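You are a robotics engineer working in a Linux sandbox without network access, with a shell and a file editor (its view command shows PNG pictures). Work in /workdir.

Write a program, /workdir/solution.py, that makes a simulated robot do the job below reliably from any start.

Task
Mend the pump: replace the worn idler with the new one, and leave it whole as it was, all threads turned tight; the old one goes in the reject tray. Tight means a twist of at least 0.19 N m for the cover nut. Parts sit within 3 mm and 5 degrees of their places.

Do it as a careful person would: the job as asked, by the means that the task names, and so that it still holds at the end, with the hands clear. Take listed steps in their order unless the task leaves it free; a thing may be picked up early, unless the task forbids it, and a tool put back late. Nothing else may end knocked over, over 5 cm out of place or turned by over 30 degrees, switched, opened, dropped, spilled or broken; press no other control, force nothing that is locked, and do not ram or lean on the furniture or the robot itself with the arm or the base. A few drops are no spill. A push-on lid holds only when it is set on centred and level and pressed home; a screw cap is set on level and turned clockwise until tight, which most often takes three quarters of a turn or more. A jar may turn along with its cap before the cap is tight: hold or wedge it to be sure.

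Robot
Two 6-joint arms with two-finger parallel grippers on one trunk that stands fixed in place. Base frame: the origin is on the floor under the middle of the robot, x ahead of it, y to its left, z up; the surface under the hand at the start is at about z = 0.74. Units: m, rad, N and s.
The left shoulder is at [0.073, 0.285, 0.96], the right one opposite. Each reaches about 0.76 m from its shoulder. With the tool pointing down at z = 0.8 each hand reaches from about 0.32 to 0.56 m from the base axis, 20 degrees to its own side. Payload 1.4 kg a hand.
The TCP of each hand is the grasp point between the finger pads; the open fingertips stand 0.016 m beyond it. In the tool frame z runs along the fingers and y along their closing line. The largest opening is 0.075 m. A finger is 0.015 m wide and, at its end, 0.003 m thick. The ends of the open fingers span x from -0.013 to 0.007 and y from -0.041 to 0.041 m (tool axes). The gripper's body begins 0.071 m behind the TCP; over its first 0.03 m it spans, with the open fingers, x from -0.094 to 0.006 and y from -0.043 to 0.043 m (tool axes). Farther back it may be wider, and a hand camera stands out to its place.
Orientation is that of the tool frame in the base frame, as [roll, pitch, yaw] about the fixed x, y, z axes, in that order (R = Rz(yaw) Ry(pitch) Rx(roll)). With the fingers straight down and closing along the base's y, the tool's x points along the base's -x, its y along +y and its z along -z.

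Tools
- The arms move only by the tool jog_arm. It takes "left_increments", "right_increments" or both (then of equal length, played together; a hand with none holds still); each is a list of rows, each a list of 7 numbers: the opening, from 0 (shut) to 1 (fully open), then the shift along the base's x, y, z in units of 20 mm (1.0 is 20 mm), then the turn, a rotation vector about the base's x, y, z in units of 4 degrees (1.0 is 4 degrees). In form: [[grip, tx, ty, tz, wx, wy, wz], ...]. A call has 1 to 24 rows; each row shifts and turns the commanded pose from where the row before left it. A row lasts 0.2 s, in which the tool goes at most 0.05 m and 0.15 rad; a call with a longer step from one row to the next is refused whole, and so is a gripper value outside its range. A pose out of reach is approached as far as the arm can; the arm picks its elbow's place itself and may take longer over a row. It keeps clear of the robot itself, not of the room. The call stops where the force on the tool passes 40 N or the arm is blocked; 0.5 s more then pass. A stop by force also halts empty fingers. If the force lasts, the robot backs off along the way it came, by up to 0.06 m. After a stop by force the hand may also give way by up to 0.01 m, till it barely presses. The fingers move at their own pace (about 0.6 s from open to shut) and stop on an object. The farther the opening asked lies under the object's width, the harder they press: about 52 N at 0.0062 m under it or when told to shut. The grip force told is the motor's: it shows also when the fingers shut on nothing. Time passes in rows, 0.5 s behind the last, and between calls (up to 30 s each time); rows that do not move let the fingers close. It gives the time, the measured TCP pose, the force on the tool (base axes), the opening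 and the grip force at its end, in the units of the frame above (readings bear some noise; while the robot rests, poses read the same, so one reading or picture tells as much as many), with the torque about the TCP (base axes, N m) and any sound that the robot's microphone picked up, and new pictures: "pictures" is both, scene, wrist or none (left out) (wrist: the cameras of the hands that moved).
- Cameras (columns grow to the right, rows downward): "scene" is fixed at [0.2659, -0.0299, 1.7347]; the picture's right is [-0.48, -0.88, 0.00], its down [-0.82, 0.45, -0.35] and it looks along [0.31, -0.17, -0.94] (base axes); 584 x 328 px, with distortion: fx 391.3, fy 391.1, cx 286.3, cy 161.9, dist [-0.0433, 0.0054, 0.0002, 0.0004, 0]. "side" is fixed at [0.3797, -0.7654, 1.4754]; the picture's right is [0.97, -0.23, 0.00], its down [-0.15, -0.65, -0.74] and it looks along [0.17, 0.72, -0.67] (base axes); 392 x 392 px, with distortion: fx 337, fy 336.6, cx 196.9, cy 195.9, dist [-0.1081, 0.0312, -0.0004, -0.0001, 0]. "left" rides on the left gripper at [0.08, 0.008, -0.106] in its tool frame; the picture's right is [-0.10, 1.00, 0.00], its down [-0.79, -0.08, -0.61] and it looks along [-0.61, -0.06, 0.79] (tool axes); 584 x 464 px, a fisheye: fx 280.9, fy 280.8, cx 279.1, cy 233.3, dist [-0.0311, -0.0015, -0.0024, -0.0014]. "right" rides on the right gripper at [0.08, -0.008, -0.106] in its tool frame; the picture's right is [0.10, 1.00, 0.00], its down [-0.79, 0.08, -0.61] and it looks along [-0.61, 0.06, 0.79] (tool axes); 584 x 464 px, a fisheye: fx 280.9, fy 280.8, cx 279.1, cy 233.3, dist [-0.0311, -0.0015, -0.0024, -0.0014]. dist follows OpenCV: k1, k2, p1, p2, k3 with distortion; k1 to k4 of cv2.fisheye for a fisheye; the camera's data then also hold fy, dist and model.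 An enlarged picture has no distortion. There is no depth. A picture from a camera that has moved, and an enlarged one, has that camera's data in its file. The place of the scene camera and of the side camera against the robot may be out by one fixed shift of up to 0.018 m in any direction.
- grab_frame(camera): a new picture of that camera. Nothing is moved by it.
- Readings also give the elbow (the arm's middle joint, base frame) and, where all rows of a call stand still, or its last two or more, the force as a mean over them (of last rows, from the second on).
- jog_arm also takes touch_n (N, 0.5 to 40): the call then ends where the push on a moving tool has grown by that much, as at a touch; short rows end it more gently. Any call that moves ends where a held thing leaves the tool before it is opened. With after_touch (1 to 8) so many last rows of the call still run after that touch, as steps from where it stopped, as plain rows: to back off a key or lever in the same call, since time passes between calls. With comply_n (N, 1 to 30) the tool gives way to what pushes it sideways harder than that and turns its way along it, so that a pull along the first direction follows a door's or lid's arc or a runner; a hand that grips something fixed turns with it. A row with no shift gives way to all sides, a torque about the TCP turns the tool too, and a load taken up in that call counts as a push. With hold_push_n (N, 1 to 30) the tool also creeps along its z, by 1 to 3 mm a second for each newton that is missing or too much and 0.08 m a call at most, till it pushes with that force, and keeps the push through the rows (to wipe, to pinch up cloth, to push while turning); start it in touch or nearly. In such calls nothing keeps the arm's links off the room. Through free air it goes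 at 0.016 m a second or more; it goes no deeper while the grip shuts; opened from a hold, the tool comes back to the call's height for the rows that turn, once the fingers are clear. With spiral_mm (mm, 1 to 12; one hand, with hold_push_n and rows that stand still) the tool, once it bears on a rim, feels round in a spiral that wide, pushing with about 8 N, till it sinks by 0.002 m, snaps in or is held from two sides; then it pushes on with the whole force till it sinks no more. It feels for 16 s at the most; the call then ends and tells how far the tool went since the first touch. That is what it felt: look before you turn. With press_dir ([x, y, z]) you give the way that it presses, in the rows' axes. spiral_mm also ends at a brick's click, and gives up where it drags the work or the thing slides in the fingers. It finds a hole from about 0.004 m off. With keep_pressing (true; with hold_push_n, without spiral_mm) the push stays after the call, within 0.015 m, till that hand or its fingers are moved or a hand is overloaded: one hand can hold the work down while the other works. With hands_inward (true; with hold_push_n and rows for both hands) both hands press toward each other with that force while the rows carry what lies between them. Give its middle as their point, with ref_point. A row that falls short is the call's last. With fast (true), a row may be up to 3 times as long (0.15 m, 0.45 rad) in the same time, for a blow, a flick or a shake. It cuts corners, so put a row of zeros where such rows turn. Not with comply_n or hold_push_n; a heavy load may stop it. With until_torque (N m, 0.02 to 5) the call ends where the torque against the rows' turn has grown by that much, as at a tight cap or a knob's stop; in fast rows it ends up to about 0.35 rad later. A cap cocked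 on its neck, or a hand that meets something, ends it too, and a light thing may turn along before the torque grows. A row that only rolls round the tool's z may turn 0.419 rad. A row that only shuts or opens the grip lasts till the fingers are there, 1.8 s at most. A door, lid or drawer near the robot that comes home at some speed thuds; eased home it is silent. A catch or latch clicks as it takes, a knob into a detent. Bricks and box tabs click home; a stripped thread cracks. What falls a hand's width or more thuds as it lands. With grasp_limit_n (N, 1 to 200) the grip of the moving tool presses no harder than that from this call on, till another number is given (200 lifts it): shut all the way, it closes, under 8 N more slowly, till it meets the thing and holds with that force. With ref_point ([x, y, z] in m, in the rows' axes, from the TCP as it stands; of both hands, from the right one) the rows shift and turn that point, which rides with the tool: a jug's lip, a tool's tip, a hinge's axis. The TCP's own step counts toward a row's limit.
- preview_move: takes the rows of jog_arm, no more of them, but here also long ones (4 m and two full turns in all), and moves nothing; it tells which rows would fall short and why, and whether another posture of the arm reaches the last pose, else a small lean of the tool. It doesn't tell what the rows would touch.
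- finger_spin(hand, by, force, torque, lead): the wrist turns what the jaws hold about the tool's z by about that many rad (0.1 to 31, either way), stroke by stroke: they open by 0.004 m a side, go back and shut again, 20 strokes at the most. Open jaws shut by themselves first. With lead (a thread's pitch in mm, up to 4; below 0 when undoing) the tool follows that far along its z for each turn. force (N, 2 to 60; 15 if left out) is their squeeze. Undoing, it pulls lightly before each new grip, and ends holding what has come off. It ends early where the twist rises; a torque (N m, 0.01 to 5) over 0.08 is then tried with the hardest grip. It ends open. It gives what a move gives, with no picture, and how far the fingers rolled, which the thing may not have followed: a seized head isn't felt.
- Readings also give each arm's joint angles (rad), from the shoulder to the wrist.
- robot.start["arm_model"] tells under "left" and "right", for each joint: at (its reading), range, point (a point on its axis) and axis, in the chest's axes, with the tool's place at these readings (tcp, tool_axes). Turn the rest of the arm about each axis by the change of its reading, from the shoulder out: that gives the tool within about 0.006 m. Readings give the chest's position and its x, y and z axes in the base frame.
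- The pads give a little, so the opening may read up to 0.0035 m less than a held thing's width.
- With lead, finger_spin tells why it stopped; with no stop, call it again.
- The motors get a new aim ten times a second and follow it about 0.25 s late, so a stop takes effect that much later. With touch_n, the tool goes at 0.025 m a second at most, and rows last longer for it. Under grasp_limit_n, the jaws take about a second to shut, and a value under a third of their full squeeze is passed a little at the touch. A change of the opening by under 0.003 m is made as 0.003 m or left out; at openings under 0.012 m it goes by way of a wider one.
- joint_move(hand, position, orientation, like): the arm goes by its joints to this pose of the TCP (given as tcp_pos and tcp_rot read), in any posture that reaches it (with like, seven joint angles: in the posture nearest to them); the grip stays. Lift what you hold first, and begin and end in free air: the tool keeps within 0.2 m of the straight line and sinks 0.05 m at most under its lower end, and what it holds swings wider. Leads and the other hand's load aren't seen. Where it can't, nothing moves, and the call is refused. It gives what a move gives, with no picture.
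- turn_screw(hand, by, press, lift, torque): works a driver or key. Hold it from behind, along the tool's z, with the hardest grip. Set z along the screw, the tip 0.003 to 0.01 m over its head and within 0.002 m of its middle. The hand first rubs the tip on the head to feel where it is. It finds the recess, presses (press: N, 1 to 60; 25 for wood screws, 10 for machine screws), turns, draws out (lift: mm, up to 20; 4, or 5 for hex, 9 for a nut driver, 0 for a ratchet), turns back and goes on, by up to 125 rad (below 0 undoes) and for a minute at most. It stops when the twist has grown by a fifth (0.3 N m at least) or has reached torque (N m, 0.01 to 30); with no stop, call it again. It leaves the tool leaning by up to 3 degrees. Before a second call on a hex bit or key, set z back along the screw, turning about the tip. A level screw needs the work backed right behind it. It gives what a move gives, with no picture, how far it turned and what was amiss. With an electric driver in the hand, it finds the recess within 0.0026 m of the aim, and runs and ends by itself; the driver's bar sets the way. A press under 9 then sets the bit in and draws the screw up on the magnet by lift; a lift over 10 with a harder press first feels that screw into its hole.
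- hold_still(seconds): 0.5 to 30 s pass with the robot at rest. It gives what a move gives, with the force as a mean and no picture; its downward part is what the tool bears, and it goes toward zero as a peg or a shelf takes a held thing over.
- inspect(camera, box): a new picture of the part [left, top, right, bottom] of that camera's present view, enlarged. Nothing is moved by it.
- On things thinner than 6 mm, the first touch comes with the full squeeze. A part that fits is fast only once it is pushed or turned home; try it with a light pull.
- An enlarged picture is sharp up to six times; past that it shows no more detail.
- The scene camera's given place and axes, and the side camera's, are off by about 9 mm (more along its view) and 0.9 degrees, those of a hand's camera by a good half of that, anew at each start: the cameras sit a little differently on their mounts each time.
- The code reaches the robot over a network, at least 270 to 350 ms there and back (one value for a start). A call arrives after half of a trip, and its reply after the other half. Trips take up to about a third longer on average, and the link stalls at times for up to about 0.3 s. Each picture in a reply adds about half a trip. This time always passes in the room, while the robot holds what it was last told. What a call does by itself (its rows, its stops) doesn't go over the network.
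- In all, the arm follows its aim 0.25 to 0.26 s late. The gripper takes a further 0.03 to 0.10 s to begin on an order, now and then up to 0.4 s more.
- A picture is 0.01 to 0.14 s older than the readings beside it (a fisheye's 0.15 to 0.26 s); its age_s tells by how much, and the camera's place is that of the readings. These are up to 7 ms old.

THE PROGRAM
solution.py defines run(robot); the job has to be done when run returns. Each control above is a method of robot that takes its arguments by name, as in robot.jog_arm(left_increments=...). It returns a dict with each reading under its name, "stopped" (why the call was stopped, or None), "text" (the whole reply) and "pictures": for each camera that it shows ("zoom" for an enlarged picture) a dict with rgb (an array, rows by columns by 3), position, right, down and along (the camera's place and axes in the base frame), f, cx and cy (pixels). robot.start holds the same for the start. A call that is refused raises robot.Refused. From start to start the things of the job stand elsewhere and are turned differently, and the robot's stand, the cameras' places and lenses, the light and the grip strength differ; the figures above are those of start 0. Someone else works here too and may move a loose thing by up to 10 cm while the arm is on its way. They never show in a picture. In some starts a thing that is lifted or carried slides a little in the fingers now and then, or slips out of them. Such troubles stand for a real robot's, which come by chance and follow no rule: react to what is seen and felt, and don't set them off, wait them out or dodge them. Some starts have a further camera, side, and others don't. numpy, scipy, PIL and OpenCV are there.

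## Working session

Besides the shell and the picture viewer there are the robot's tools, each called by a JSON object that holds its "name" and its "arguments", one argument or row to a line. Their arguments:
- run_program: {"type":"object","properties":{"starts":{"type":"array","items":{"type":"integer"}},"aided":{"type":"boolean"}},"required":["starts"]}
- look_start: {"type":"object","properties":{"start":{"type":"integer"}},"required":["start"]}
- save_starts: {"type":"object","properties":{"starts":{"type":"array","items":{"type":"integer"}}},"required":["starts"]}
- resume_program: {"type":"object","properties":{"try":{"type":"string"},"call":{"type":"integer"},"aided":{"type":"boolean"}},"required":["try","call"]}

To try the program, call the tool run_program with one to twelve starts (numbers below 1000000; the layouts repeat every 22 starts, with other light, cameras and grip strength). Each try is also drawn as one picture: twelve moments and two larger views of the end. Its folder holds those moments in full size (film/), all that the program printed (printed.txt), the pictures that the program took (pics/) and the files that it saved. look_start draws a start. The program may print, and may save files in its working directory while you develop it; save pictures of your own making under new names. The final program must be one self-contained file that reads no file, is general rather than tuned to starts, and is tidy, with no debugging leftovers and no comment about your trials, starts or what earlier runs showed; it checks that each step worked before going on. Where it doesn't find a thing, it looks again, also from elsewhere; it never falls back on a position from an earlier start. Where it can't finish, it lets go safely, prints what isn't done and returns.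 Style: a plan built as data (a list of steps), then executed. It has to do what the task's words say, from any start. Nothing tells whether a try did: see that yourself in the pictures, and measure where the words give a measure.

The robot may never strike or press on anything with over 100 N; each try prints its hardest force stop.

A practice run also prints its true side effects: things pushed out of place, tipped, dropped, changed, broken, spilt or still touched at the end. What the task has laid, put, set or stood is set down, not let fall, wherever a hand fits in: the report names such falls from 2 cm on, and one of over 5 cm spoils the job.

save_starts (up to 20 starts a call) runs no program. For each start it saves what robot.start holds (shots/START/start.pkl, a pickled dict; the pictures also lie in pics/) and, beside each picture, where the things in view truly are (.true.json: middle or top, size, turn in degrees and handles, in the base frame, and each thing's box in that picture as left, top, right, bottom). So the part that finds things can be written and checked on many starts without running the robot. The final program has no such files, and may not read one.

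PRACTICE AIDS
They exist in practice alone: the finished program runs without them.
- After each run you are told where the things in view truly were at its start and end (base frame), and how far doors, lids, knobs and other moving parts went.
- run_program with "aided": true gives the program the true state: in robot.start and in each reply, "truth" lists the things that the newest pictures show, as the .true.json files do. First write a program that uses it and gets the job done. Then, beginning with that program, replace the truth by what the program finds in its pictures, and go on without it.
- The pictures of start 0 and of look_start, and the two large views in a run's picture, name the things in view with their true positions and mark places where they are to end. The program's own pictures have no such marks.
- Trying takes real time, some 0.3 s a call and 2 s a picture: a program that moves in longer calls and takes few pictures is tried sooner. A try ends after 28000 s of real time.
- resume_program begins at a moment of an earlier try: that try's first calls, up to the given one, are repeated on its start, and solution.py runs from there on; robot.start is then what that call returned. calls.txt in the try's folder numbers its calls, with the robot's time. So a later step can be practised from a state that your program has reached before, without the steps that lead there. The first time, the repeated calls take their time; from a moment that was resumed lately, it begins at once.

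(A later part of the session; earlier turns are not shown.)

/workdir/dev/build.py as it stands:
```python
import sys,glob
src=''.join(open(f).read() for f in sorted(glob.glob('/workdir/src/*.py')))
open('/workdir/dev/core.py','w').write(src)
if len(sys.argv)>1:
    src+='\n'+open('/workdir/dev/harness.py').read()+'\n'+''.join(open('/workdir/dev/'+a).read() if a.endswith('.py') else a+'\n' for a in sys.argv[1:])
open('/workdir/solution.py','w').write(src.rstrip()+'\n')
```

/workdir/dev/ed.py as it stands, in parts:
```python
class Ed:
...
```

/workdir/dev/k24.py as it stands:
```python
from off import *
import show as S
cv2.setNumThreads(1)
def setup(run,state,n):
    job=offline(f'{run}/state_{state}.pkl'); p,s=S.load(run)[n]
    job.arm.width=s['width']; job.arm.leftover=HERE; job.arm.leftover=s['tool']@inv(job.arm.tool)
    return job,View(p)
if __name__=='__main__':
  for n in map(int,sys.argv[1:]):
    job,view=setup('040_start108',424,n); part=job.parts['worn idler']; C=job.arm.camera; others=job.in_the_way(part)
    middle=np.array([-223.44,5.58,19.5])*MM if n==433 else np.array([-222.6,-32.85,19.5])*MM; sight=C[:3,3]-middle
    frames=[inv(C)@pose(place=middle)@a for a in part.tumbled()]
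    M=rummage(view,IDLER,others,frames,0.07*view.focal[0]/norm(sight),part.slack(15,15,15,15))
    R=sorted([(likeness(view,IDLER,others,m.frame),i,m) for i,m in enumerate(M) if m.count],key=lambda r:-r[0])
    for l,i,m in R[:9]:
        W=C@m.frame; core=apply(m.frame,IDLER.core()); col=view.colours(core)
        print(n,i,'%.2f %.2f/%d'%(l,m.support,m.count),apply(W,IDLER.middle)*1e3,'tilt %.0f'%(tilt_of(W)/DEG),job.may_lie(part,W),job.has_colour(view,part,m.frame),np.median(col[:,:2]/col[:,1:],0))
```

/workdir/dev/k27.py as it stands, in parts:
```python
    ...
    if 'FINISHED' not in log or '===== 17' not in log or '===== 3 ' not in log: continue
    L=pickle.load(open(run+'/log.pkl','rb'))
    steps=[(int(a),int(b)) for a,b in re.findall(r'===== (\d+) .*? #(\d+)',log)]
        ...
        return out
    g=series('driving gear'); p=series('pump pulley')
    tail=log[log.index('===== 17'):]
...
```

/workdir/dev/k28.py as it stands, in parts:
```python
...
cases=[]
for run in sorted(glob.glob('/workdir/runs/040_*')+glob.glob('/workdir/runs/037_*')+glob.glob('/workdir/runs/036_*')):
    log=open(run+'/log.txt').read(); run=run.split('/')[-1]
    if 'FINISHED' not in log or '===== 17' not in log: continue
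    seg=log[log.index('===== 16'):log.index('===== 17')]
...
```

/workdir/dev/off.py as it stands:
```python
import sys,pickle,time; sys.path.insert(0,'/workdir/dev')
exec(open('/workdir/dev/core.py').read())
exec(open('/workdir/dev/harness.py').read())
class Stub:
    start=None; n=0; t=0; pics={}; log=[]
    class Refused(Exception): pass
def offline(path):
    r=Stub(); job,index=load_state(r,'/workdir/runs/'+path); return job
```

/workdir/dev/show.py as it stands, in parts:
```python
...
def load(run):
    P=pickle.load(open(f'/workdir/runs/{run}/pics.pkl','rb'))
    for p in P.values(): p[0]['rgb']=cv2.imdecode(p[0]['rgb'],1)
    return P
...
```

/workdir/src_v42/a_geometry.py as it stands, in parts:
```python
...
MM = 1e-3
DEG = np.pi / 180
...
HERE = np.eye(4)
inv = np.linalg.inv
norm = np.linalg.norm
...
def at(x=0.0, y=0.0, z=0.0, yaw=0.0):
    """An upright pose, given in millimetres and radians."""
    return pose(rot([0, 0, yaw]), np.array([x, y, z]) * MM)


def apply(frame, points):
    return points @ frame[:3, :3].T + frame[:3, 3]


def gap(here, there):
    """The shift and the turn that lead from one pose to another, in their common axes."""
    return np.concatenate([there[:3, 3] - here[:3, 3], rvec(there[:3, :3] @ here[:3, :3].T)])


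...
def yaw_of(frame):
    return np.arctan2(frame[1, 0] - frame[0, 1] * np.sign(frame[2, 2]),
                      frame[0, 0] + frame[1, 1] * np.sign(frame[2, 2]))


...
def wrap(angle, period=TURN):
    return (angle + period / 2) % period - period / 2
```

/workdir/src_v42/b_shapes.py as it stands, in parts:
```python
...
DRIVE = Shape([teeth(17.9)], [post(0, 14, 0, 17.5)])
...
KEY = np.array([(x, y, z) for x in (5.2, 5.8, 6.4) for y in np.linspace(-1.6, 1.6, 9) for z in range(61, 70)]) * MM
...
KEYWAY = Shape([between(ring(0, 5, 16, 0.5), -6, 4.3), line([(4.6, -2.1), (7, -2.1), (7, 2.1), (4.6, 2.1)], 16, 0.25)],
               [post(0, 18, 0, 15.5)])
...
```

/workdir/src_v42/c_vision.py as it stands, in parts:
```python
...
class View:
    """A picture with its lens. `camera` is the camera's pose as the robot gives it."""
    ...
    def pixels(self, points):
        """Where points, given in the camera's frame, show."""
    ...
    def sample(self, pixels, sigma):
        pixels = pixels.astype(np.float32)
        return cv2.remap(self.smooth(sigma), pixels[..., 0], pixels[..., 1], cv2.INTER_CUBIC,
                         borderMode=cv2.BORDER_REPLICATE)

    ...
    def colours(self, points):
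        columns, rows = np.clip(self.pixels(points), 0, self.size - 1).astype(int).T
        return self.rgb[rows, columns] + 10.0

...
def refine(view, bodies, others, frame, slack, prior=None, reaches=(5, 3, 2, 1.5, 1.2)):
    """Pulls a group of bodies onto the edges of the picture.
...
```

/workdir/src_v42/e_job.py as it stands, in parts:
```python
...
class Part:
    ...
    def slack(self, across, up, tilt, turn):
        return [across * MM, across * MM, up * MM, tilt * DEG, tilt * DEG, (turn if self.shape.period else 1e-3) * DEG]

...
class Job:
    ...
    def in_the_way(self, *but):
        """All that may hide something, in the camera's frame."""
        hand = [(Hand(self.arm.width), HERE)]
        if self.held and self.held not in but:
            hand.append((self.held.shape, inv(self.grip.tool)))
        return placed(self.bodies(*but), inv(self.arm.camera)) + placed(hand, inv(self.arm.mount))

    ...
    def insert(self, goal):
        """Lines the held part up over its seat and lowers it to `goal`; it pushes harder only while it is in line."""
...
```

View /workdir/dev/m1.png

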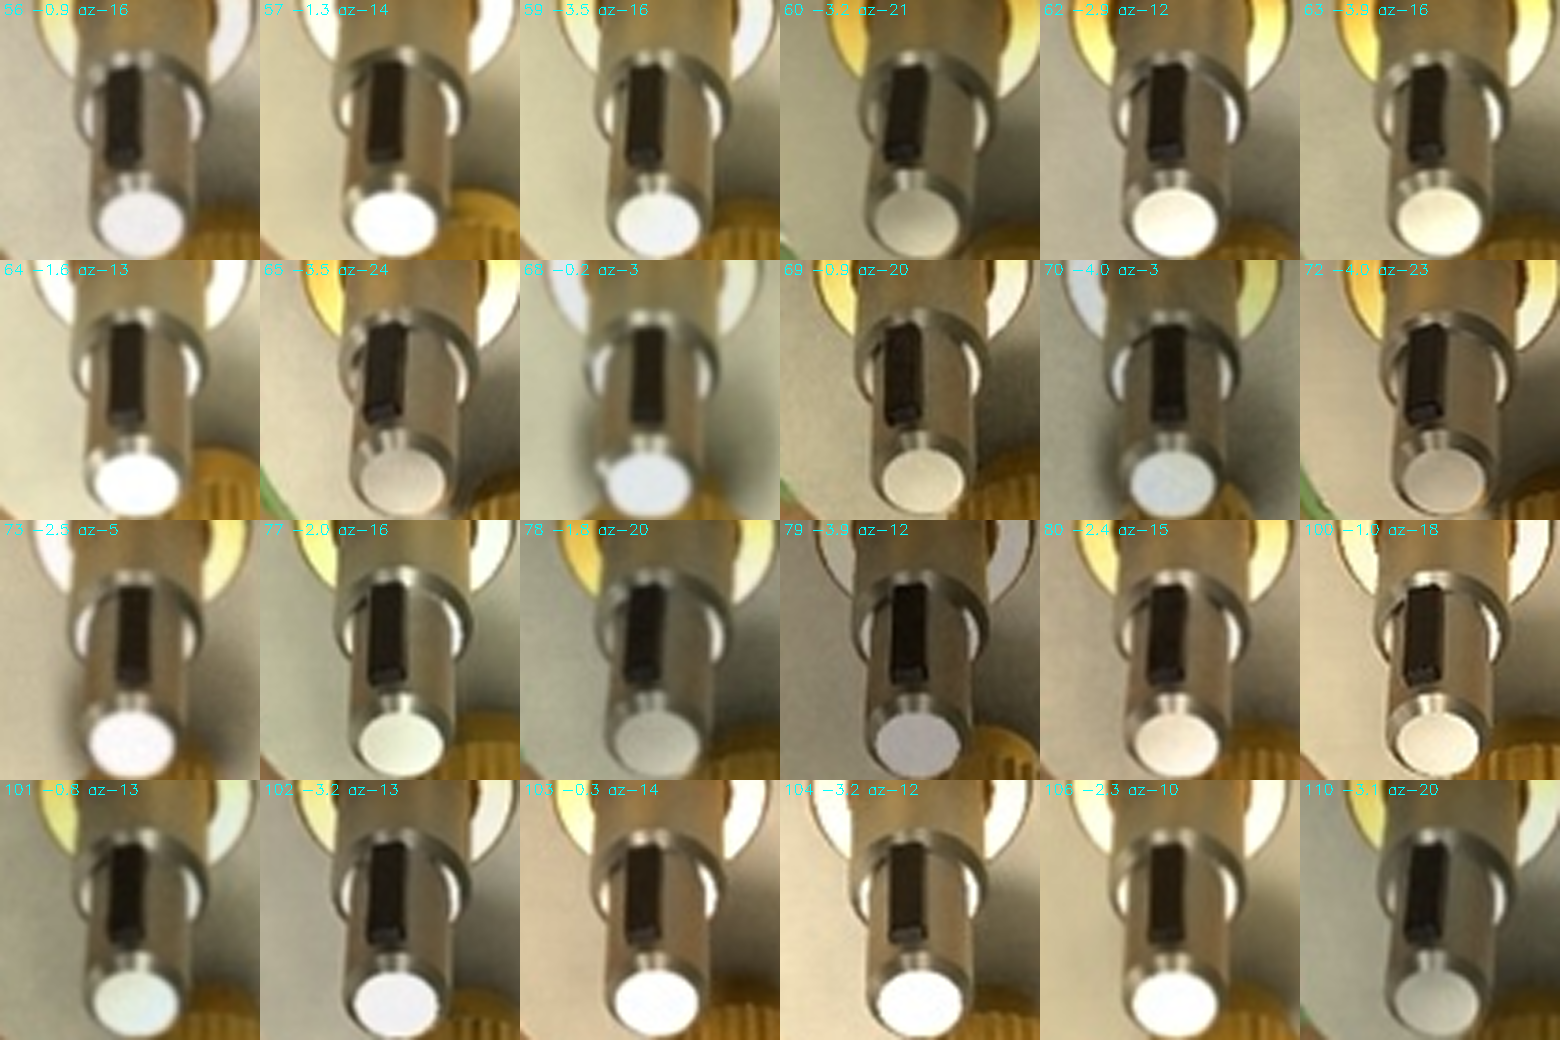

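```bash
cd /workdir/dev && cat > k29.py <<'EOF'
from k24 import *
cases=pickle.load(open('keycases.pkl','rb')); seat=at(-18,0,24)
def est(f):
    out=[]
    for run,p,C,dr in cases:
        v=View(p); ys=np.arange(-30,30.1,.5)
        out.append(ys[np.argmin([f(v,apply(inv(C)@seat@at(yaw=y*DEG),KEY)) for y in ys])]-dr[1]-3*(run=='036_start56'))
    return np.array(out)
for name,f in dict(floor=lambda v,P:v.colours(P).mean(),
   rounded=lambda v,P:v.rgb[tuple(v.pixels(P).round().astype(int).T[::-1])].mean(),
   smooth=lambda v,P:v.sample(v.pixels(P)[None],1.0).mean()).items():
    e=est(f); print(name,e.mean().round(2),e.std().round(2),abs(e).max().round(2))
EOF
python3 k29.py
cat > k30.py <<'EOF'
from k24 import *
import re,glob
cases=[]
for run in sorted(glob.glob('/workdir/runs/040_*')+glob.glob('/workdir/runs/037_*')+glob.glob('/workdir/runs/036_*')):
    log=open(run+'/log.txt').read()
    if 'FINISHED' not in log or '===== 17' not in log: continue
    L=pickle.load(open(run+'/log.pkl','rb')); run=run.split('/')[-1]; P=S.load(run)
    T={n:t for n,_,_,r in L for t in r.get('truth',[]) if t['name']=='pump pulley'}
    for n in map(int,re.findall(r'examine #(\d+) pulley True.*tilt0',log[log.index('===== 17'):])):
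        p,s=P[n]
        if n in T and s['parts']['pulley'][0] is not None: cases.append((run,n,p,s,[v for k,v in T[n].items() if 'turn' in k or 'yaw' in k][0]+90))
pickle.dump(cases,open('kwcases.pkl','wb')); print(len(cases),T[n])
ims=[]
for run,n,p,s,y in cases[::4][:24]:
    C=s['tool']@s['mount']; W=s['parts']['pulley'][0]
    v=View(p); c=v.pixels(apply(inv(C)@W,np.array([0,0,16])*MM)); h=int(10*MM*v.focal[0]/norm(C[:3,3]-W[:3,3]))
    im=cv2.getRectSubPix(v.rgb,(2*h,2*h),tuple(map(float,c))); im=cv2.resize(im,(260,260),interpolation=cv2.INTER_CUBIC)
    for q in (v.pixels(apply(inv(C)@W,KEYWAY.points[::2]))-c)*130/h+129.5: cv2.circle(im,tuple(q.round().astype(int)),0,(0,255,0))
    cv2.putText(im,'%s %.1f h%d'%(run[9:],wrap(yaw_of(W)-y*DEG)/DEG,h),(3,14),0,.5,(255,0,0)); ims.append(im)
cv2.imwrite('m1.png',np.vstack([np.hstack(ims[i:i+6]) for i in range(0,24,6)])[...,::-1])
EOF
python3 k30.py
```

```text
floor -2.47 1.5 5.6
rounded -0.47 1.3 2.91
smooth -0.19 1.08 2.5
132 {'name': 'pump pulley', 'centre': [0.325, -0.197, 0.748], 'size': [0.052, 0.052, 0.016], 'yaw': -76.0, 'tilt': 0, 'foot_top_z': [0.74, 0.756]}
```

View /workdir/dev/m1.png

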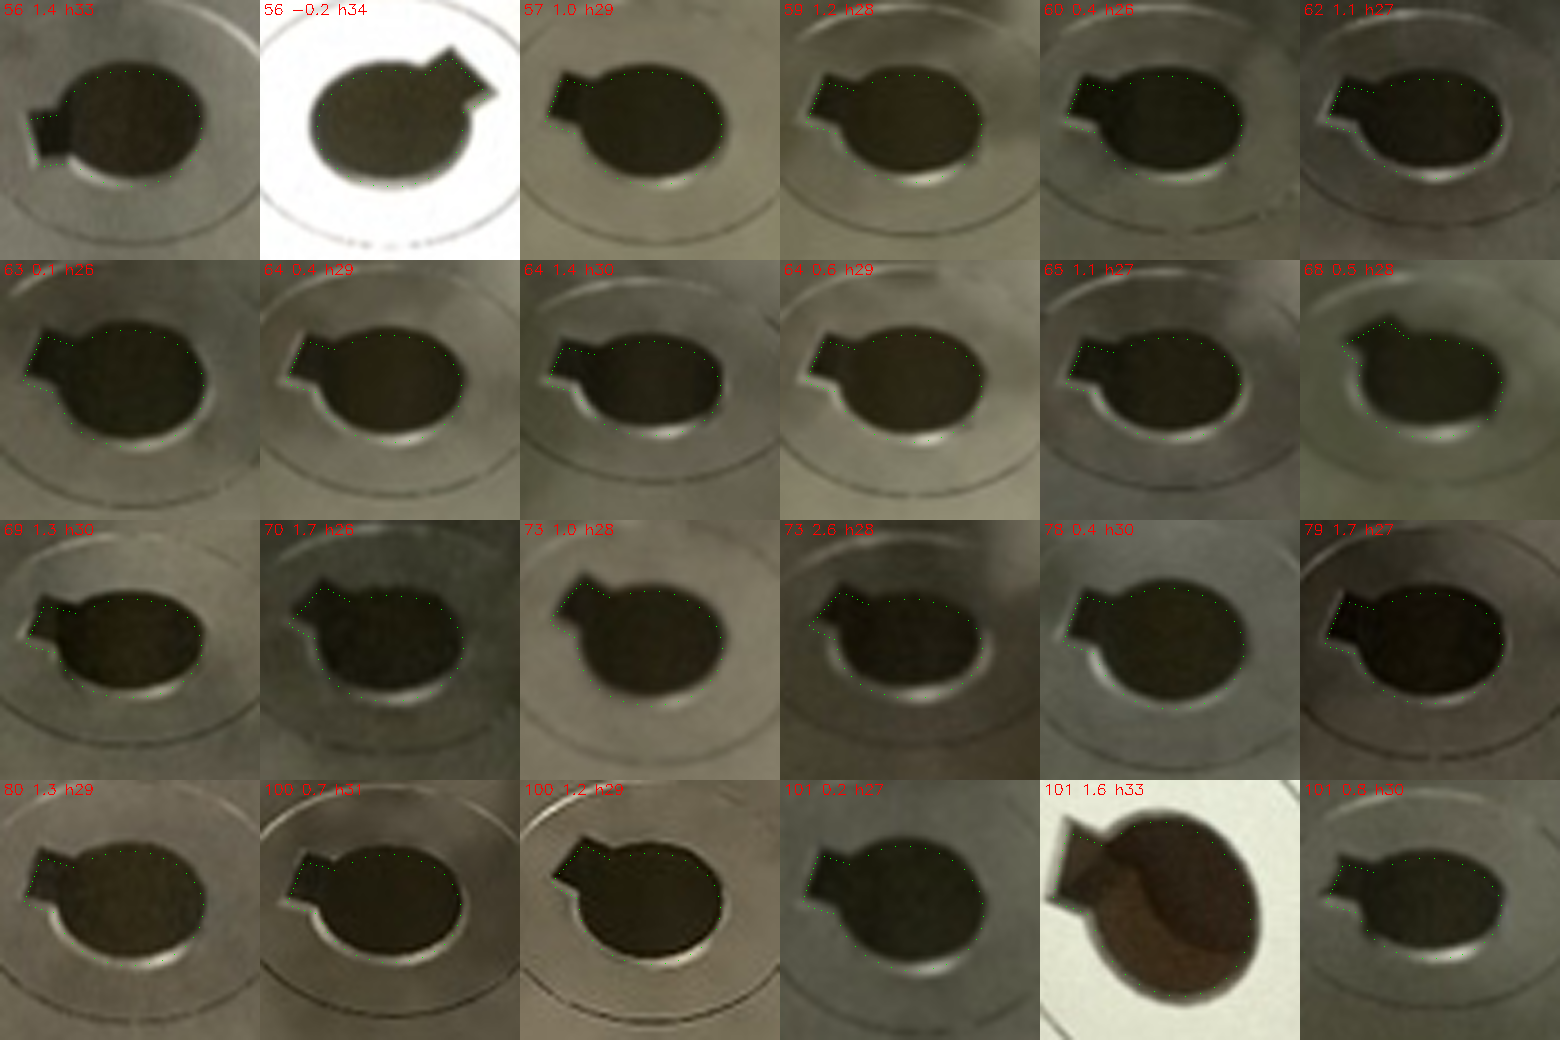

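```bash
cd /workdir/dev && cat > /tmp/ed3.py <<'EOF'
import sys; sys.path.insert(0,'/workdir/dev')
from ed import *
with Ed('c_vision.py') as e:
    e("np.clip(self.pixels(points), 0, self.size - 1).astype(int).T","np.clip(self.pixels(points), 0, self.size - 1).round().astype(int).T")
with Ed('e_job.py') as e:
    e('''        teeth_seen = refine(view, [(DRIVE, HERE)], self.in_the_way(drive), frames[np.argmin(shades)],
                            drive.slack(0.3, 0.3, 0.1, 5))
''','''        known, key_seen = inv(arm.camera) @ drive.place, frames[np.argmin(shades)]
        guess = known if norm(gap(known, key_seen)[3:]) < 3 * DEG else key_seen
        teeth_seen = refine(view, [(DRIVE, HERE)], self.in_the_way(drive), guess, drive.slack(0.3, 0.3, 0.1, 5))
''')
EOF
python3 /tmp/ed3.py; cd /workdir; python3 - <<'EOF'
import glob,re
for run in sorted(glob.glob('runs/040_*')+glob.glob('runs/037_*')):
    log=open(run+'/log.txt').read()
    if '===== 16' not in log: continue
    print(run[5:],*[' '.join('%.2f'%float(x) for x in re.findall(r'= twist\(\) -> (\S+)',log[log.index(f'===== {a}'):log.index(f'===== {a+1}')]))+' |' for a in (14,15)])
EOF
ls runs/042_start1000; sed -n 1,5p runs/042_start1000/calls.txt | cut -c1-250; grep -il crack runs/042_*/calls.txt
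```

```text
037_start68 0.04 0.05 0.07 0.16 0.28 0.39 | -0.01 0.04 0.03 0.05 0.06 0.12 0.30 0.36 0.38 0.41 |
037_start69 0.04 0.05 0.02 0.03 0.03 0.02 0.17 0.27 0.30 0.35 0.44 | 0.04 0.04 0.08 0.08 0.01 0.06 0.13 0.25 0.32 0.40 |
037_start70 0.05 -0.01 0.02 0.15 0.28 0.30 0.38 0.45 | 0.04 0.07 0.04 0.05 0.06 0.16 0.25 0.29 0.38 0.31 0.31 0.25 0.23 |
037_start72 0.02 0.05 0.00 0.11 0.26 0.29 0.35 0.35 0.42 | 0.03 0.06 0.05 0.05 0.05 0.02 0.13 0.29 0.33 0.30 0.37 0.37 0.30 0.23 |
037_start73 0.06 0.08 0.03 0.07 0.31 0.39 | 0.01 0.05 0.03 0.04 0.08 0.02 0.06 0.17 0.27 0.23 0.33 0.31 0.30 0.32 0.38 |
037_start77 0.05 0.03 0.07 0.17 0.29 0.37 0.39 | 0.04 0.03 0.05 0.04 0.06 0.15 0.30 0.32 0.37 0.40 |
037_start78 0.07 -0.01 0.05 0.15 0.27 0.30 0.39 | 0.02 0.06 0.05 0.05 0.16 0.08 0.31 0.35 0.42 |
037_start79 0.01 0.05 0.02 0.18 0.31 0.35 0.39 | 0.01 0.04 0.03 0.06 0.08 0.14 0.24 0.31 0.36 0.33 0.34 0.35 0.29 |
037_start80 0.06 0.04 0.03 0.16 0.28 0.27 0.33 0.39 | 0.02 0.06 0.02 0.03 0.20 0.01 0.28 0.30 0.31 0.37 0.40 |
040_start100 0.07 0.07 0.02 0.11 0.31 0.38 0.47 | 0.02 0.10 0.04 0.05 0.12 0.03 0.26 0.34 0.43 |
040_start101 0.06 0.05 0.03 0.08 0.06 0.05 0.08 0.27 0.30 0.41 | 0.02 -0.03 0.04 0.00 0.01 0.01 0.10 0.23 0.30 0.30 0.34 0.40 |
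040_start102 0.01 0.02 0.05 0.12 0.29 0.23 0.37 0.34 0.35 0.38 0.42 | 0.05 0.04 0.04 0.09 0.12 0.02 0.26 0.33 0.36 0.36 0.41 |
040_start103 0.02 0.00 0.04 0.12 0.30 0.38 0.40 | 0.05 0.06 0.02 0.00 0.01 0.07 0.20 0.26 0.35 0.35 0.43 |
040_start104 0.08 0.07 0.07 0.06 0.07 0.03 0.17 0.34 0.33 0.44 | 0.08 0.06 0.02 0.02 0.04 0.03 0.12 0.27 0.32 0.35 0.43 |
040_start106 0.04 0.08 0.07 0.04 0.03 -0.01 0.08 0.35 0.36 0.41 | 0.03 0.04 0.06 0.08 0.04 0.16 0.25 0.34 0.39 |
040_start110 0.07 0.05 0.07 0.14 0.33 0.36 0.44 | 0.08 0.03 0.05 0.08 0.06 0.05 0.15 0.27 0.33 0.34 0.40 |
040_start111 0.05 0.04 0.02 0.06 0.30 0.30 0.41 | 0.09 0.06 0.02 0.09 0.10 0.29 0.32 0.40 |
040_start127 0.05 0.03 0.02 0.18 0.29 0.35 0.38 0.41 | 0.08 0.00 0.04 0.07 0.04 0.06 0.12 0.31 0.37 0.37 0.43 |
040_start129 0.06 0.07 0.06 0.06 0.34 0.36 0.37 0.44 | 0.03 0.06 0.02 0.03 0.02 0.18 0.24 0.30 0.38 0.35 0.29 0.27 0.30 |
040_start131 0.04 0.04 0.02 0.20 0.27 0.32 0.31 0.38 0.46 | 0.02 0.05 0.07 0.06 0.09 0.04 0.16 0.29 0.35 0.33 0.41 |
calls.txt
film
film.png
pics
printed.txt
solution.py
1 4.5 s jog_arm
2 7.2 s jog_arm
3 7.5 s inspect
4 8.2 s grab_frame
5 10.5 s inspect
```

```bash
cd /workdir && python3 dev/build.py && awk 'length>120{print FNR}' solution.py && python3 -c "import solution" && diff solution.py solution_clean_042.py; cp solution.py solution_clean_043.py; cp -r src src_v43; rm -rf __pycache__
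```

```text
376c376
<         columns, rows = np.clip(self.pixels(points), 0, self.size - 1).round().astype(int).T
---
>         columns, rows = np.clip(self.pixels(points), 0, self.size - 1).astype(int).T
1746,1748c1746,1747
<         known, key_seen = inv(arm.camera) @ drive.place, frames[np.argmin(shades)]
<         guess = known if norm(gap(known, key_seen)[3:]) < 3 * DEG else key_seen
<         teeth_seen = refine(view, [(DRIVE, HERE)], self.in_the_way(drive), guess, drive.slack(0.3, 0.3, 0.1, 5))
---
>         teeth_seen = refine(view, [(DRIVE, HERE)], self.in_the_way(drive), frames[np.argmin(shades)],
>                             drive.slack(0.3, 0.3, 0.1, 5))
```

{"name": "run_program", "arguments": {
  "starts": [1012,1013,1014,1015,1016,1017,1018,1019,1020,1021,1022,1023]
}}

```text
start 1012: the program ran to its end; ended at 1683 s after 866 calls; force stops 0; side effects: none; picture: runs/043_start1012/film.png
truly, at the start (base frame, m): driving gear middle [0.47, -0.182, 0.801], turned -90.0 degrees; idler middle [0.614, -0.168, 0.76], turned -140.0 degrees; pump cover middle [0.47, -0.2, 0.792], turned -90.0 degrees; pump pulley middle [0.47, -0.182, 0.83], turned -90.0 degrees; cover nut middle [0.47, -0.142, 0.806], turned -90.0 degrees; cover nut middle [0.47, -0.258, 0.806], turned -90.0 degrees; worn idler middle [0.471, -0.219, 0.784], turned 75.0 degrees; pump scrap top [0.495, 0.07, 0.744], turned -87.0 degrees; reject tray middle [0.495, 0.07, 0.754], turned -87.0 degrees
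truly, at the end (base frame, m): driving gear middle [0.47, -0.182, 0.801], turned -90.0 degrees; idler middle [0.47, -0.219, 0.784], turned -75.0 degrees; pump cover middle [0.47, -0.201, 0.792], turned -90.0 degrees; pump pulley middle [0.47, -0.182, 0.83], turned -91.0 degrees; cover nut middle [0.47, -0.142, 0.806], turned -38.0 degrees; cover nut middle [0.47, -0.258, 0.806], turned 26.0 degrees; worn idler middle [0.49, 0.042, 0.764], turned 30.0 degrees; pump scrap top [0.495, 0.07, 0.744], turned -87.0 degrees; reject tray middle [0.495, 0.07, 0.754], turned -87.0 degrees; safety goggles middle [0.625, -0.46, 0.777], turned -102.0 degrees; rubber mallet middle [0.655, 0.13, 0.769], turned -86.0 degrees
Setback: the first nut left the fingers.
The pump is mended.

start 1013: the program ran to its end; ended at 1616 s after 802 calls; force stops 0; side effects: none; picture: runs/043_start1013/film.png
truly, at the start (base frame, m): driving gear middle [0.47, -0.082, 0.801], turned -90.0 degrees; idler middle [0.379, -0.291, 0.76], turned -85.0 degrees; pump cover middle [0.47, -0.1, 0.792], turned -90.0 degrees; pump pulley middle [0.47, -0.082, 0.83], turned -90.0 degrees; cover nut middle [0.47, -0.042, 0.806], turned -90.0 degrees; cover nut middle [0.47, -0.158, 0.806], turned -90.0 degrees; worn idler middle [0.471, -0.119, 0.784], turned 75.0 degrees; pump scrap top [0.495, 0.17, 0.744], turned -87.0 degrees; reject tray middle [0.495, 0.17, 0.754], turned -87.0 degrees; safety goggles middle [0.625, -0.36, 0.777], turned -102.0 degrees
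truly, at the end (base frame, m): driving gear middle [0.47, -0.082, 0.801], turned -90.0 degrees; idler middle [0.47, -0.119, 0.784], turned -166.0 degrees; pump cover middle [0.47, -0.1, 0.792], turned -90.0 degrees; pump pulley middle [0.47, -0.082, 0.83], turned -90.0 degrees; cover nut middle [0.47, -0.042, 0.806], turned -41.0 degrees; cover nut middle [0.47, -0.158, 0.806], turned 69.0 degrees; worn idler middle [0.491, 0.166, 0.764], turned 46.0 degrees; pump scrap top [0.495, 0.17, 0.744], turned -87.0 degrees; safety goggles middle [0.625, -0.36, 0.777], turned -102.0 degrees; reject tray middle [0.495, 0.17, 0.754], turned -87.0 degrees
The pump is mended.

start 1014: the program ran to its end; ended at 1540 s after 734 calls; force stops 0; side effects: none; picture: runs/043_start1014/film.png
truly, at the start (base frame, m): driving gear middle [0.47, -0.082, 0.801], turned -90.0 degrees; idler middle [0.385, -0.055, 0.76], turned -116.0 degrees; pump cover middle [0.47, -0.1, 0.792], turned -90.0 degrees; pump pulley middle [0.47, -0.082, 0.83], turned -90.0 degrees; cover nut middle [0.47, -0.042, 0.806], turned -90.0 degrees; cover nut middle [0.47, -0.158, 0.806], turned -90.0 degrees; worn idler middle [0.471, -0.119, 0.784], turned 75.0 degrees; pump scrap top [0.495, 0.17, 0.744], turned -87.0 degrees; reject tray middle [0.495, 0.17, 0.754], turned -87.0 degrees; rubber mallet middle [0.655, 0.23, 0.769], turned -86.0 degrees; safety goggles middle [0.625, -0.36, 0.777], turned -102.0 degrees
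truly, at the end (base frame, m): driving gear middle [0.47, -0.082, 0.801], turned -90.0 degrees; idler middle [0.47, -0.119, 0.784], turned 135.0 degrees; pump cover middle [0.47, -0.1, 0.792], turned -90.0 degrees; pump pulley middle [0.47, -0.082, 0.83], turned -90.0 degrees; cover nut middle [0.47, -0.042, 0.806], turned -23.0 degrees; cover nut middle [0.47, -0.158, 0.806], turned 64.0 degrees; worn idler middle [0.498, 0.169, 0.764], turned 32.0 degrees; pump scrap top [0.495, 0.17, 0.744], turned -87.0 degrees; safety goggles middle [0.625, -0.36, 0.777], turned -102.0 degrees; reject tray middle [0.495, 0.17, 0.754], turned -87.0 degrees
The pump is mended.

start 1015: the program ran to its end; ended at 1786 s after 915 calls; force stops 1, the hardest at 40 N; side effects: none; picture: runs/043_start1015/film.png
truly, at the start (base frame, m): idler middle [0.439, -0.271, 0.76], turned 76.0 degrees; pump cover middle [0.52, -0.25, 0.792], turned -90.0 degrees; pump pulley middle [0.52, -0.232, 0.83], turned -90.0 degrees; cover nut middle [0.52, -0.192, 0.806], turned -90.0 degrees; cover nut middle [0.52, -0.308, 0.806], turned -90.0 degrees; pump scrap top [0.545, 0.02, 0.744], turned -87.0 degrees; reject tray middle [0.545, 0.02, 0.754], turned -87.0 degrees
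truly, at the end (base frame, m): driving gear middle [0.52, -0.232, 0.801], turned -90.0 degrees; idler middle [0.52, -0.268, 0.784], turned -16.0 degrees; pump cover middle [0.52, -0.25, 0.792], turned -90.0 degrees; pump pulley middle [0.52, -0.232, 0.83], turned -88.0 degrees; cover nut middle [0.52, -0.192, 0.806], turned -94.0 degrees; cover nut middle [0.52, -0.308, 0.806], turned 53.0 degrees; worn idler middle [0.539, 0.011, 0.764], turned 15.0 degrees; pump scrap top [0.545, 0.02, 0.744], turned -87.0 degrees; reject tray middle [0.545, 0.02, 0.754], turned -87.0 degrees; rubber mallet middle [0.705, 0.08, 0.769], turned -86.0 degrees; safety goggles middle [0.675, -0.51, 0.777], turned -102.0 degrees
Setback: the cover does not come off.
Setback: the pump does not look as it should.
Setback: the pulley left the fingers.
The pump is mended.

start 1016: the program ran to its end; ended at 1776 s after 885 calls; force stops 0; side effects: none; picture: runs/043_start1016/film.png
truly, at the start (base frame, m): driving gear middle [0.47, -0.082, 0.801], turned -90.0 degrees; idler middle [0.368, -0.348, 0.76], turned -43.0 degrees; pump cover middle [0.47, -0.1, 0.792], turned -90.0 degrees; pump pulley middle [0.47, -0.082, 0.83], turned -90.0 degrees; cover nut middle [0.47, -0.042, 0.806], turned -90.0 degrees; cover nut middle [0.47, -0.158, 0.806], turned -90.0 degrees; pump scrap top [0.495, 0.17, 0.744], turned -87.0 degrees; reject tray middle [0.495, 0.17, 0.754], turned -87.0 degrees; rubber mallet middle [0.655, 0.23, 0.769], turned -86.0 degrees; safety goggles middle [0.625, -0.36, 0.777], turned -102.0 degrees
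truly, at the end (base frame, m): driving gear middle [0.47, -0.082, 0.801], turned -90.0 degrees; idler middle [0.47, -0.118, 0.784], turned -104.0 degrees; pump cover middle [0.47, -0.1, 0.792], turned -90.0 degrees; pump pulley middle [0.47, -0.082, 0.83], turned -91.0 degrees; cover nut middle [0.47, -0.042, 0.806], turned -13.0 degrees; cover nut middle [0.47, -0.158, 0.806], turned -23.0 degrees; worn idler middle [0.498, 0.176, 0.764], turned 48.0 degrees; pump scrap top [0.495, 0.17, 0.744], turned -87.0 degrees; safety goggles middle [0.625, -0.36, 0.777], turned -102.0 degrees; reject tray middle [0.495, 0.17, 0.754], turned -87.0 degrees
Setback: the new idler left the fingers.
Setback: the first nut left the fingers.
Setback: the second nut is not where it was.
The pump is mended.

start 1017: the program ran to its end; ended at 1720 s after 857 calls; force stops 0; side effects: none; picture: runs/043_start1017/film.png
truly, at the start (base frame, m): idler middle [0.45, -0.338, 0.76], turned -104.0 degrees; pump cover middle [0.52, -0.2, 0.792], turned -90.0 degrees; pump pulley middle [0.52, -0.182, 0.83], turned -90.0 degrees; cover nut middle [0.52, -0.142, 0.806], turned -90.0 degrees; cover nut middle [0.52, -0.258, 0.806], turned -90.0 degrees; worn idler middle [0.521, -0.219, 0.784], turned 75.0 degrees; pump scrap top [0.545, 0.07, 0.744], turned -87.0 degrees; reject tray middle [0.545, 0.07, 0.754], turned -87.0 degrees
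truly, at the end (base frame, m): driving gear middle [0.52, -0.182, 0.801], turned -90.0 degrees; idler middle [0.52, -0.218, 0.784], turned -164.0 degrees; pump cover middle [0.52, -0.2, 0.792], turned -90.0 degrees; pump pulley middle [0.52, -0.182, 0.83], turned -90.0 degrees; cover nut middle [0.52, -0.142, 0.806], turned -35.0 degrees; cover nut middle [0.52, -0.258, 0.806], turned 61.0 degrees; worn idler middle [0.541, 0.055, 0.764], turned -171.0 degrees; pump scrap top [0.545, 0.07, 0.744], turned -87.0 degrees; reject tray middle [0.545, 0.07, 0.754], turned -87.0 degrees; safety goggles middle [0.675, -0.46, 0.777], turned -102.0 degrees; rubber mallet middle [0.705, 0.13, 0.769], turned -86.0 degrees
The pump is mended.

start 1018: the program ran to its end; ended at 1627 s after 828 calls; force stops 0; side effects: none; picture: runs/043_start1018/film.png
truly, at the start (base frame, m): idler middle [0.579, -0.344, 0.76], turned 12.0 degrees; pump cover middle [0.47, -0.25, 0.792], turned -90.0 degrees; pump pulley middle [0.47, -0.232, 0.83], turned -90.0 degrees; cover nut middle [0.47, -0.192, 0.806], turned -90.0 degrees; cover nut middle [0.47, -0.308, 0.806], turned -90.0 degrees; worn idler middle [0.471, -0.269, 0.784], turned 75.0 degrees; pump scrap top [0.495, 0.02, 0.744], turned -87.0 degrees; reject tray middle [0.495, 0.02, 0.754], turned -87.0 degrees; rubber mallet middle [0.655, 0.08, 0.769], turned -86.0 degrees
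truly, at the end (base frame, m): driving gear middle [0.47, -0.232, 0.801], turned -90.0 degrees; idler middle [0.47, -0.269, 0.784], turned 105.0 degrees; pump cover middle [0.47, -0.251, 0.792], turned -90.0 degrees; pump pulley middle [0.47, -0.232, 0.83], turned -90.0 degrees; cover nut middle [0.47, -0.192, 0.806], turned -96.0 degrees; cover nut middle [0.47, -0.308, 0.806], turned 55.0 degrees; worn idler middle [0.493, 0.015, 0.764], turned 15.0 degrees; pump scrap top [0.495, 0.02, 0.744], turned -87.0 degrees; reject tray middle [0.495, 0.02, 0.754], turned -87.0 degrees; rubber mallet middle [0.655, 0.08, 0.769], turned -86.0 degrees; safety goggles middle [0.625, -0.51, 0.777], turned -102.0 degrees
The pump is mended.

start 1019: the program ran to its end; ended at 1565 s after 776 calls; force stops 0; side effects: none; picture: runs/043_start1019/film.png
truly, at the start (base frame, m): driving gear middle [0.47, -0.082, 0.801], turned -90.0 degrees; idler middle [0.571, -0.153, 0.76], turned 26.0 degrees; pump cover middle [0.47, -0.1, 0.792], turned -90.0 degrees; pump pulley middle [0.47, -0.082, 0.83], turned -90.0 degrees; cover nut middle [0.47, -0.042, 0.806], turned -90.0 degrees; cover nut middle [0.47, -0.158, 0.806], turned -90.0 degrees; worn idler middle [0.471, -0.119, 0.784], turned 75.0 degrees; pump scrap top [0.495, 0.17, 0.744], turned -87.0 degrees; reject tray middle [0.495, 0.17, 0.754], turned -87.0 degrees; safety goggles middle [0.625, -0.36, 0.777], turned -102.0 degrees
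truly, at the end (base frame, m): driving gear middle [0.47, -0.082, 0.801], turned -90.0 degrees; idler middle [0.47, -0.118, 0.784], turned 105.0 degrees; pump cover middle [0.47, -0.1, 0.792], turned -90.0 degrees; pump pulley middle [0.47, -0.082, 0.83], turned -91.0 degrees; cover nut middle [0.47, -0.042, 0.806], turned -38.0 degrees; cover nut middle [0.47, -0.158, 0.806], turned 62.0 degrees; worn idler middle [0.495, 0.166, 0.764], turned 34.0 degrees; pump scrap top [0.495, 0.17, 0.744], turned -87.0 degrees; safety goggles middle [0.625, -0.36, 0.777], turned -102.0 degrees; reject tray middle [0.495, 0.17, 0.754], turned -87.0 degrees
The pump is mended.

start 1020: the program ran to its end; ended at 1627 s after 800 calls; force stops 0; side effects: none; picture: runs/043_start1020/film.png
truly, at the start (base frame, m): idler middle [0.369, -0.392, 0.76], turned 47.0 degrees; pump cover middle [0.47, -0.2, 0.792], turned -90.0 degrees; pump pulley middle [0.47, -0.182, 0.83], turned -90.0 degrees; cover nut middle [0.47, -0.142, 0.806], turned -90.0 degrees; cover nut middle [0.47, -0.258, 0.806], turned -90.0 degrees; worn idler middle [0.471, -0.219, 0.784], turned 75.0 degrees; pump scrap top [0.421, -0.062, 0.744], turned -153.0 degrees; reject tray middle [0.421, -0.062, 0.754], turned -153.0 degrees; safety goggles middle [0.625, -0.46, 0.777], turned -102.0 degrees; rubber mallet middle [0.655, 0.13, 0.769], turned -86.0 degrees
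truly, at the end (base frame, m): driving gear middle [0.47, -0.182, 0.801], turned -90.0 degrees; idler middle [0.47, -0.218, 0.784], turned -15.0 degrees; pump cover middle [0.47, -0.201, 0.792], turned -90.0 degrees; pump pulley middle [0.47, -0.182, 0.83], turned -91.0 degrees; cover nut middle [0.47, -0.142, 0.806], turned -45.0 degrees; cover nut middle [0.47, -0.258, 0.806], turned 69.0 degrees; worn idler middle [0.435, -0.046, 0.764], turned -165.0 degrees; pump scrap top [0.421, -0.062, 0.744], turned -153.0 degrees; reject tray middle [0.421, -0.062, 0.754], turned -153.0 degrees; safety goggles middle [0.625, -0.46, 0.777], turned -102.0 degrees; rubber mallet middle [0.655, 0.13, 0.769], turned -86.0 degrees; leaflet middle [0.847, -0.156, 0.873], turned -91.0 degrees
The pump is mended.

start 1021: the program ran to its end; ended at 1708 s after 843 calls; force stops 0; side effects: none; picture: runs/043_start1021/film.png
truly, at the start (base frame, m): driving gear middle [0.52, -0.132, 0.801], turned -90.0 degrees; idler middle [0.448, -0.247, 0.76], turned 20.0 degrees; pump cover middle [0.52, -0.15, 0.792], turned -90.0 degrees; pump pulley middle [0.52, -0.132, 0.83], turned -90.0 degrees; cover nut middle [0.52, -0.092, 0.806], turned -90.0 degrees; cover nut middle [0.52, -0.208, 0.806], turned -90.0 degrees; worn idler middle [0.521, -0.169, 0.784], turned 75.0 degrees; pump scrap top [0.545, 0.12, 0.744], turned -87.0 degrees; reject tray middle [0.545, 0.12, 0.754], turned -87.0 degrees
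truly, at the end (base frame, m): driving gear middle [0.52, -0.132, 0.801], turned -90.0 degrees; idler middle [0.52, -0.168, 0.784], turned -76.0 degrees; pump cover middle [0.52, -0.15, 0.792], turned -90.0 degrees; pump pulley middle [0.52, -0.132, 0.83], turned -90.0 degrees; cover nut middle [0.52, -0.092, 0.806], turned -41.0 degrees; cover nut middle [0.52, -0.208, 0.806], turned 56.0 degrees; worn idler middle [0.552, 0.117, 0.764], turned -177.0 degrees; pump scrap top [0.545, 0.12, 0.744], turned -87.0 degrees; safety goggles middle [0.675, -0.41, 0.777], turned -102.0 degrees; reject tray middle [0.545, 0.12, 0.754], turned -87.0 degrees
Setback: the new idler is not where it was.
The pump is mended.

start 1022: the program ran to its end; ended at 1619 s after 859 calls; force stops 0; side effects: none; picture: runs/043_start1022/film.png
truly, at the start (base frame, m): idler middle [0.598, -0.296, 0.76], turned -17.0 degrees; pump cover middle [0.47, -0.2, 0.792], turned -90.0 degrees; pump pulley middle [0.47, -0.182, 0.83], turned -90.0 degrees; cover nut middle [0.47, -0.142, 0.806], turned -90.0 degrees; cover nut middle [0.47, -0.258, 0.806], turned -90.0 degrees; worn idler middle [0.471, -0.219, 0.784], turned 75.0 degrees; pump scrap top [0.418, -0.061, 0.744], turned -149.0 degrees; reject tray middle [0.418, -0.061, 0.754], turned -149.0 degrees; safety goggles middle [0.625, -0.46, 0.777], turned -102.0 degrees
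truly, at the end (base frame, m): driving gear middle [0.47, -0.182, 0.801], turned -90.0 degrees; idler middle [0.47, -0.219, 0.784], turned 75.0 degrees; pump cover middle [0.47, -0.2, 0.792], turned -90.0 degrees; pump pulley middle [0.47, -0.182, 0.83], turned -90.0 degrees; cover nut middle [0.47, -0.142, 0.806], turned -51.0 degrees; cover nut middle [0.47, -0.258, 0.806], turned 82.0 degrees; worn idler middle [0.416, -0.063, 0.764], turned 180.0 degrees; pump scrap top [0.418, -0.061, 0.744], turned -149.0 degrees; reject tray middle [0.418, -0.061, 0.754], turned -149.0 degrees; safety goggles middle [0.625, -0.46, 0.777], turned -102.0 degrees; rubber mallet middle [0.655, 0.13, 0.769], turned -86.0 degrees
The pump is mended.

start 1023: the program ran to its end; ended at 1698 s after 819 calls; force stops 0; side effects: none; picture: runs/043_start1023/film.png
truly, at the start (base frame, m): idler middle [0.47, -0.4, 0.76], turned 87.0 degrees; pump cover middle [0.47, -0.2, 0.792], turned -90.0 degrees; pump pulley middle [0.47, -0.182, 0.83], turned -90.0 degrees; cover nut middle [0.47, -0.142, 0.806], turned -90.0 degrees; cover nut middle [0.47, -0.258, 0.806], turned -90.0 degrees; worn idler middle [0.471, -0.219, 0.784], turned 75.0 degrees; pump scrap top [0.495, 0.07, 0.744], turned -87.0 degrees; reject tray middle [0.495, 0.07, 0.754], turned -87.0 degrees; safety goggles middle [0.625, -0.46, 0.777], turned -102.0 degrees
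truly, at the end (base frame, m): driving gear middle [0.47, -0.182, 0.801], turned -90.0 degrees; idler middle [0.47, -0.218, 0.784], turned 14.0 degrees; pump cover middle [0.47, -0.2, 0.792], turned -90.0 degrees; pump pulley middle [0.47, -0.182, 0.83], turned -93.0 degrees; cover nut middle [0.47, -0.142, 0.806], turned -36.0 degrees; cover nut middle [0.47, -0.258, 0.806], turned 43.0 degrees; worn idler middle [0.483, 0.043, 0.764], turned 30.0 degrees; pump scrap top [0.495, 0.07, 0.744], turned -87.0 degrees; reject tray middle [0.495, 0.07, 0.754], turned -87.0 degrees; safety goggles middle [0.625, -0.46, 0.777], turned -102.0 degrees; rubber mallet middle [0.655, 0.13, 0.769], turned -86.0 degrees
Setback: the pulley is not where it was.
Setback: the pulley lies otherwise than it seemed.
The pump is mended.
```

```bash
cd /workdir; cat runs/043_start1015/printed.txt; grep -v -E 'jog_arm$|inspect$|grab_frame$' runs/043_start1015/calls.txt | cut -c1-170 | head -70; ls runs/043_start1015/film; ls runs/043_start1015/pics | wc -l; ls runs/043_start1015/pics | sed -n '1,6p;$p'
```

```text
Setback: the cover does not come off.
Setback: the pump does not look as it should.
Setback: the pulley left the fingers.
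The pump is mended.
00_0s.png
01_65s.png
02_112s.png
03_193s.png
04_284s.png
05_441s.png
06_607s.png
07_885s.png
08_1041s.png
09_1282s.png
10_1501s.png
11_1786s.png
576
000_left.json
000_left.png
000_right.json
000_right.png
000_scene.json
000_scene.png
975_zoom.png
```

View /workdir/runs/043_start1015/film.png

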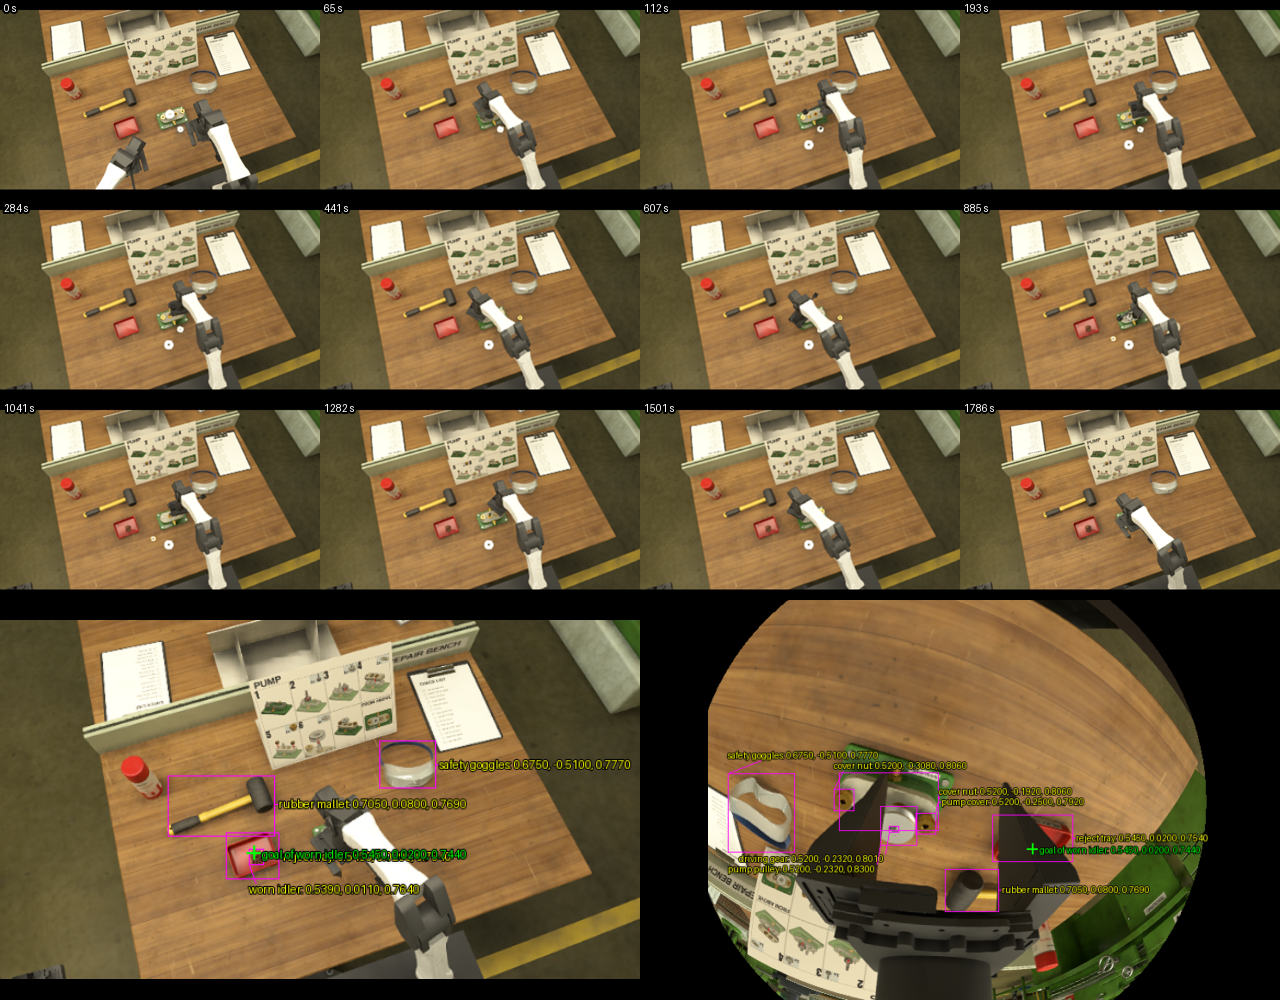

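```bash
cd /workdir && cat runs/043_start1015/pics/975_zoom.json; python3 - <<'EOF'
import glob,json,cv2,numpy as np
for run in ('043_start1015',):
    calls=[l.split() for l in open(f'runs/{run}/calls.txt')]
    shots=[(int(c[0]),float(c[1])) for c in calls if c[3] in('inspect','grab_frame')]
    files=[f for f in sorted(glob.glob(f'runs/{run}/pics/*.png')) if '/000_' not in f]
    print(len(shots),len(files)); ims=[]
    for (n,t),f in zip(shots,files):
        if 690<t<830:
            im=cv2.resize(cv2.imread(f),(260,260)); j=json.load(open(f[:-3]+'json'))
            cv2.putText(im,f'{n} {t:.0f}s z{j["position"][2]:.3f}',(3,14),0,.5,(0,255,255)); ims.append(im)
    ims=ims[:30]; ims+=[ims[0]*0]*(-len(ims)%6)
    cv2.imwrite('dev/m1.png',np.vstack([np.hstack(ims[i:i+6]) for i in range(0,len(ims),6)]))
ims=[cv2.resize(cv2.imread(f)[600:,640:],(480,300)) for f in sorted(glob.glob('runs/043_*/film.png'))]
cv2.imwrite('dev/m2.png',np.vstack([np.hstack(ims[i:i+3]) for i in range(0,12,3)]))
EOF
for f in runs/04[0]_*/log.txt runs/03[67]_*/log.txt runs/03[13]_*/log.txt; do awk '/> lift\(cover\)/{c=3;next} c-->0 && /touch_n/{print FILENAME, $0}' $f | grep -v 'g[0-9.]* *$' | cut -c1-260; done | head -30
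```

```text
{"position": [0.4363, -0.2667, 0.9557], "right": [-0.4143, 0.9091, -0.0432], "down": [0.6466, 0.3275, 0.689], "along": [0.6405, 0.2575, -0.7235], "f": 482.3, "cx": 335.8, "cy": 536.7, "age_s": 0.215}284 284
```

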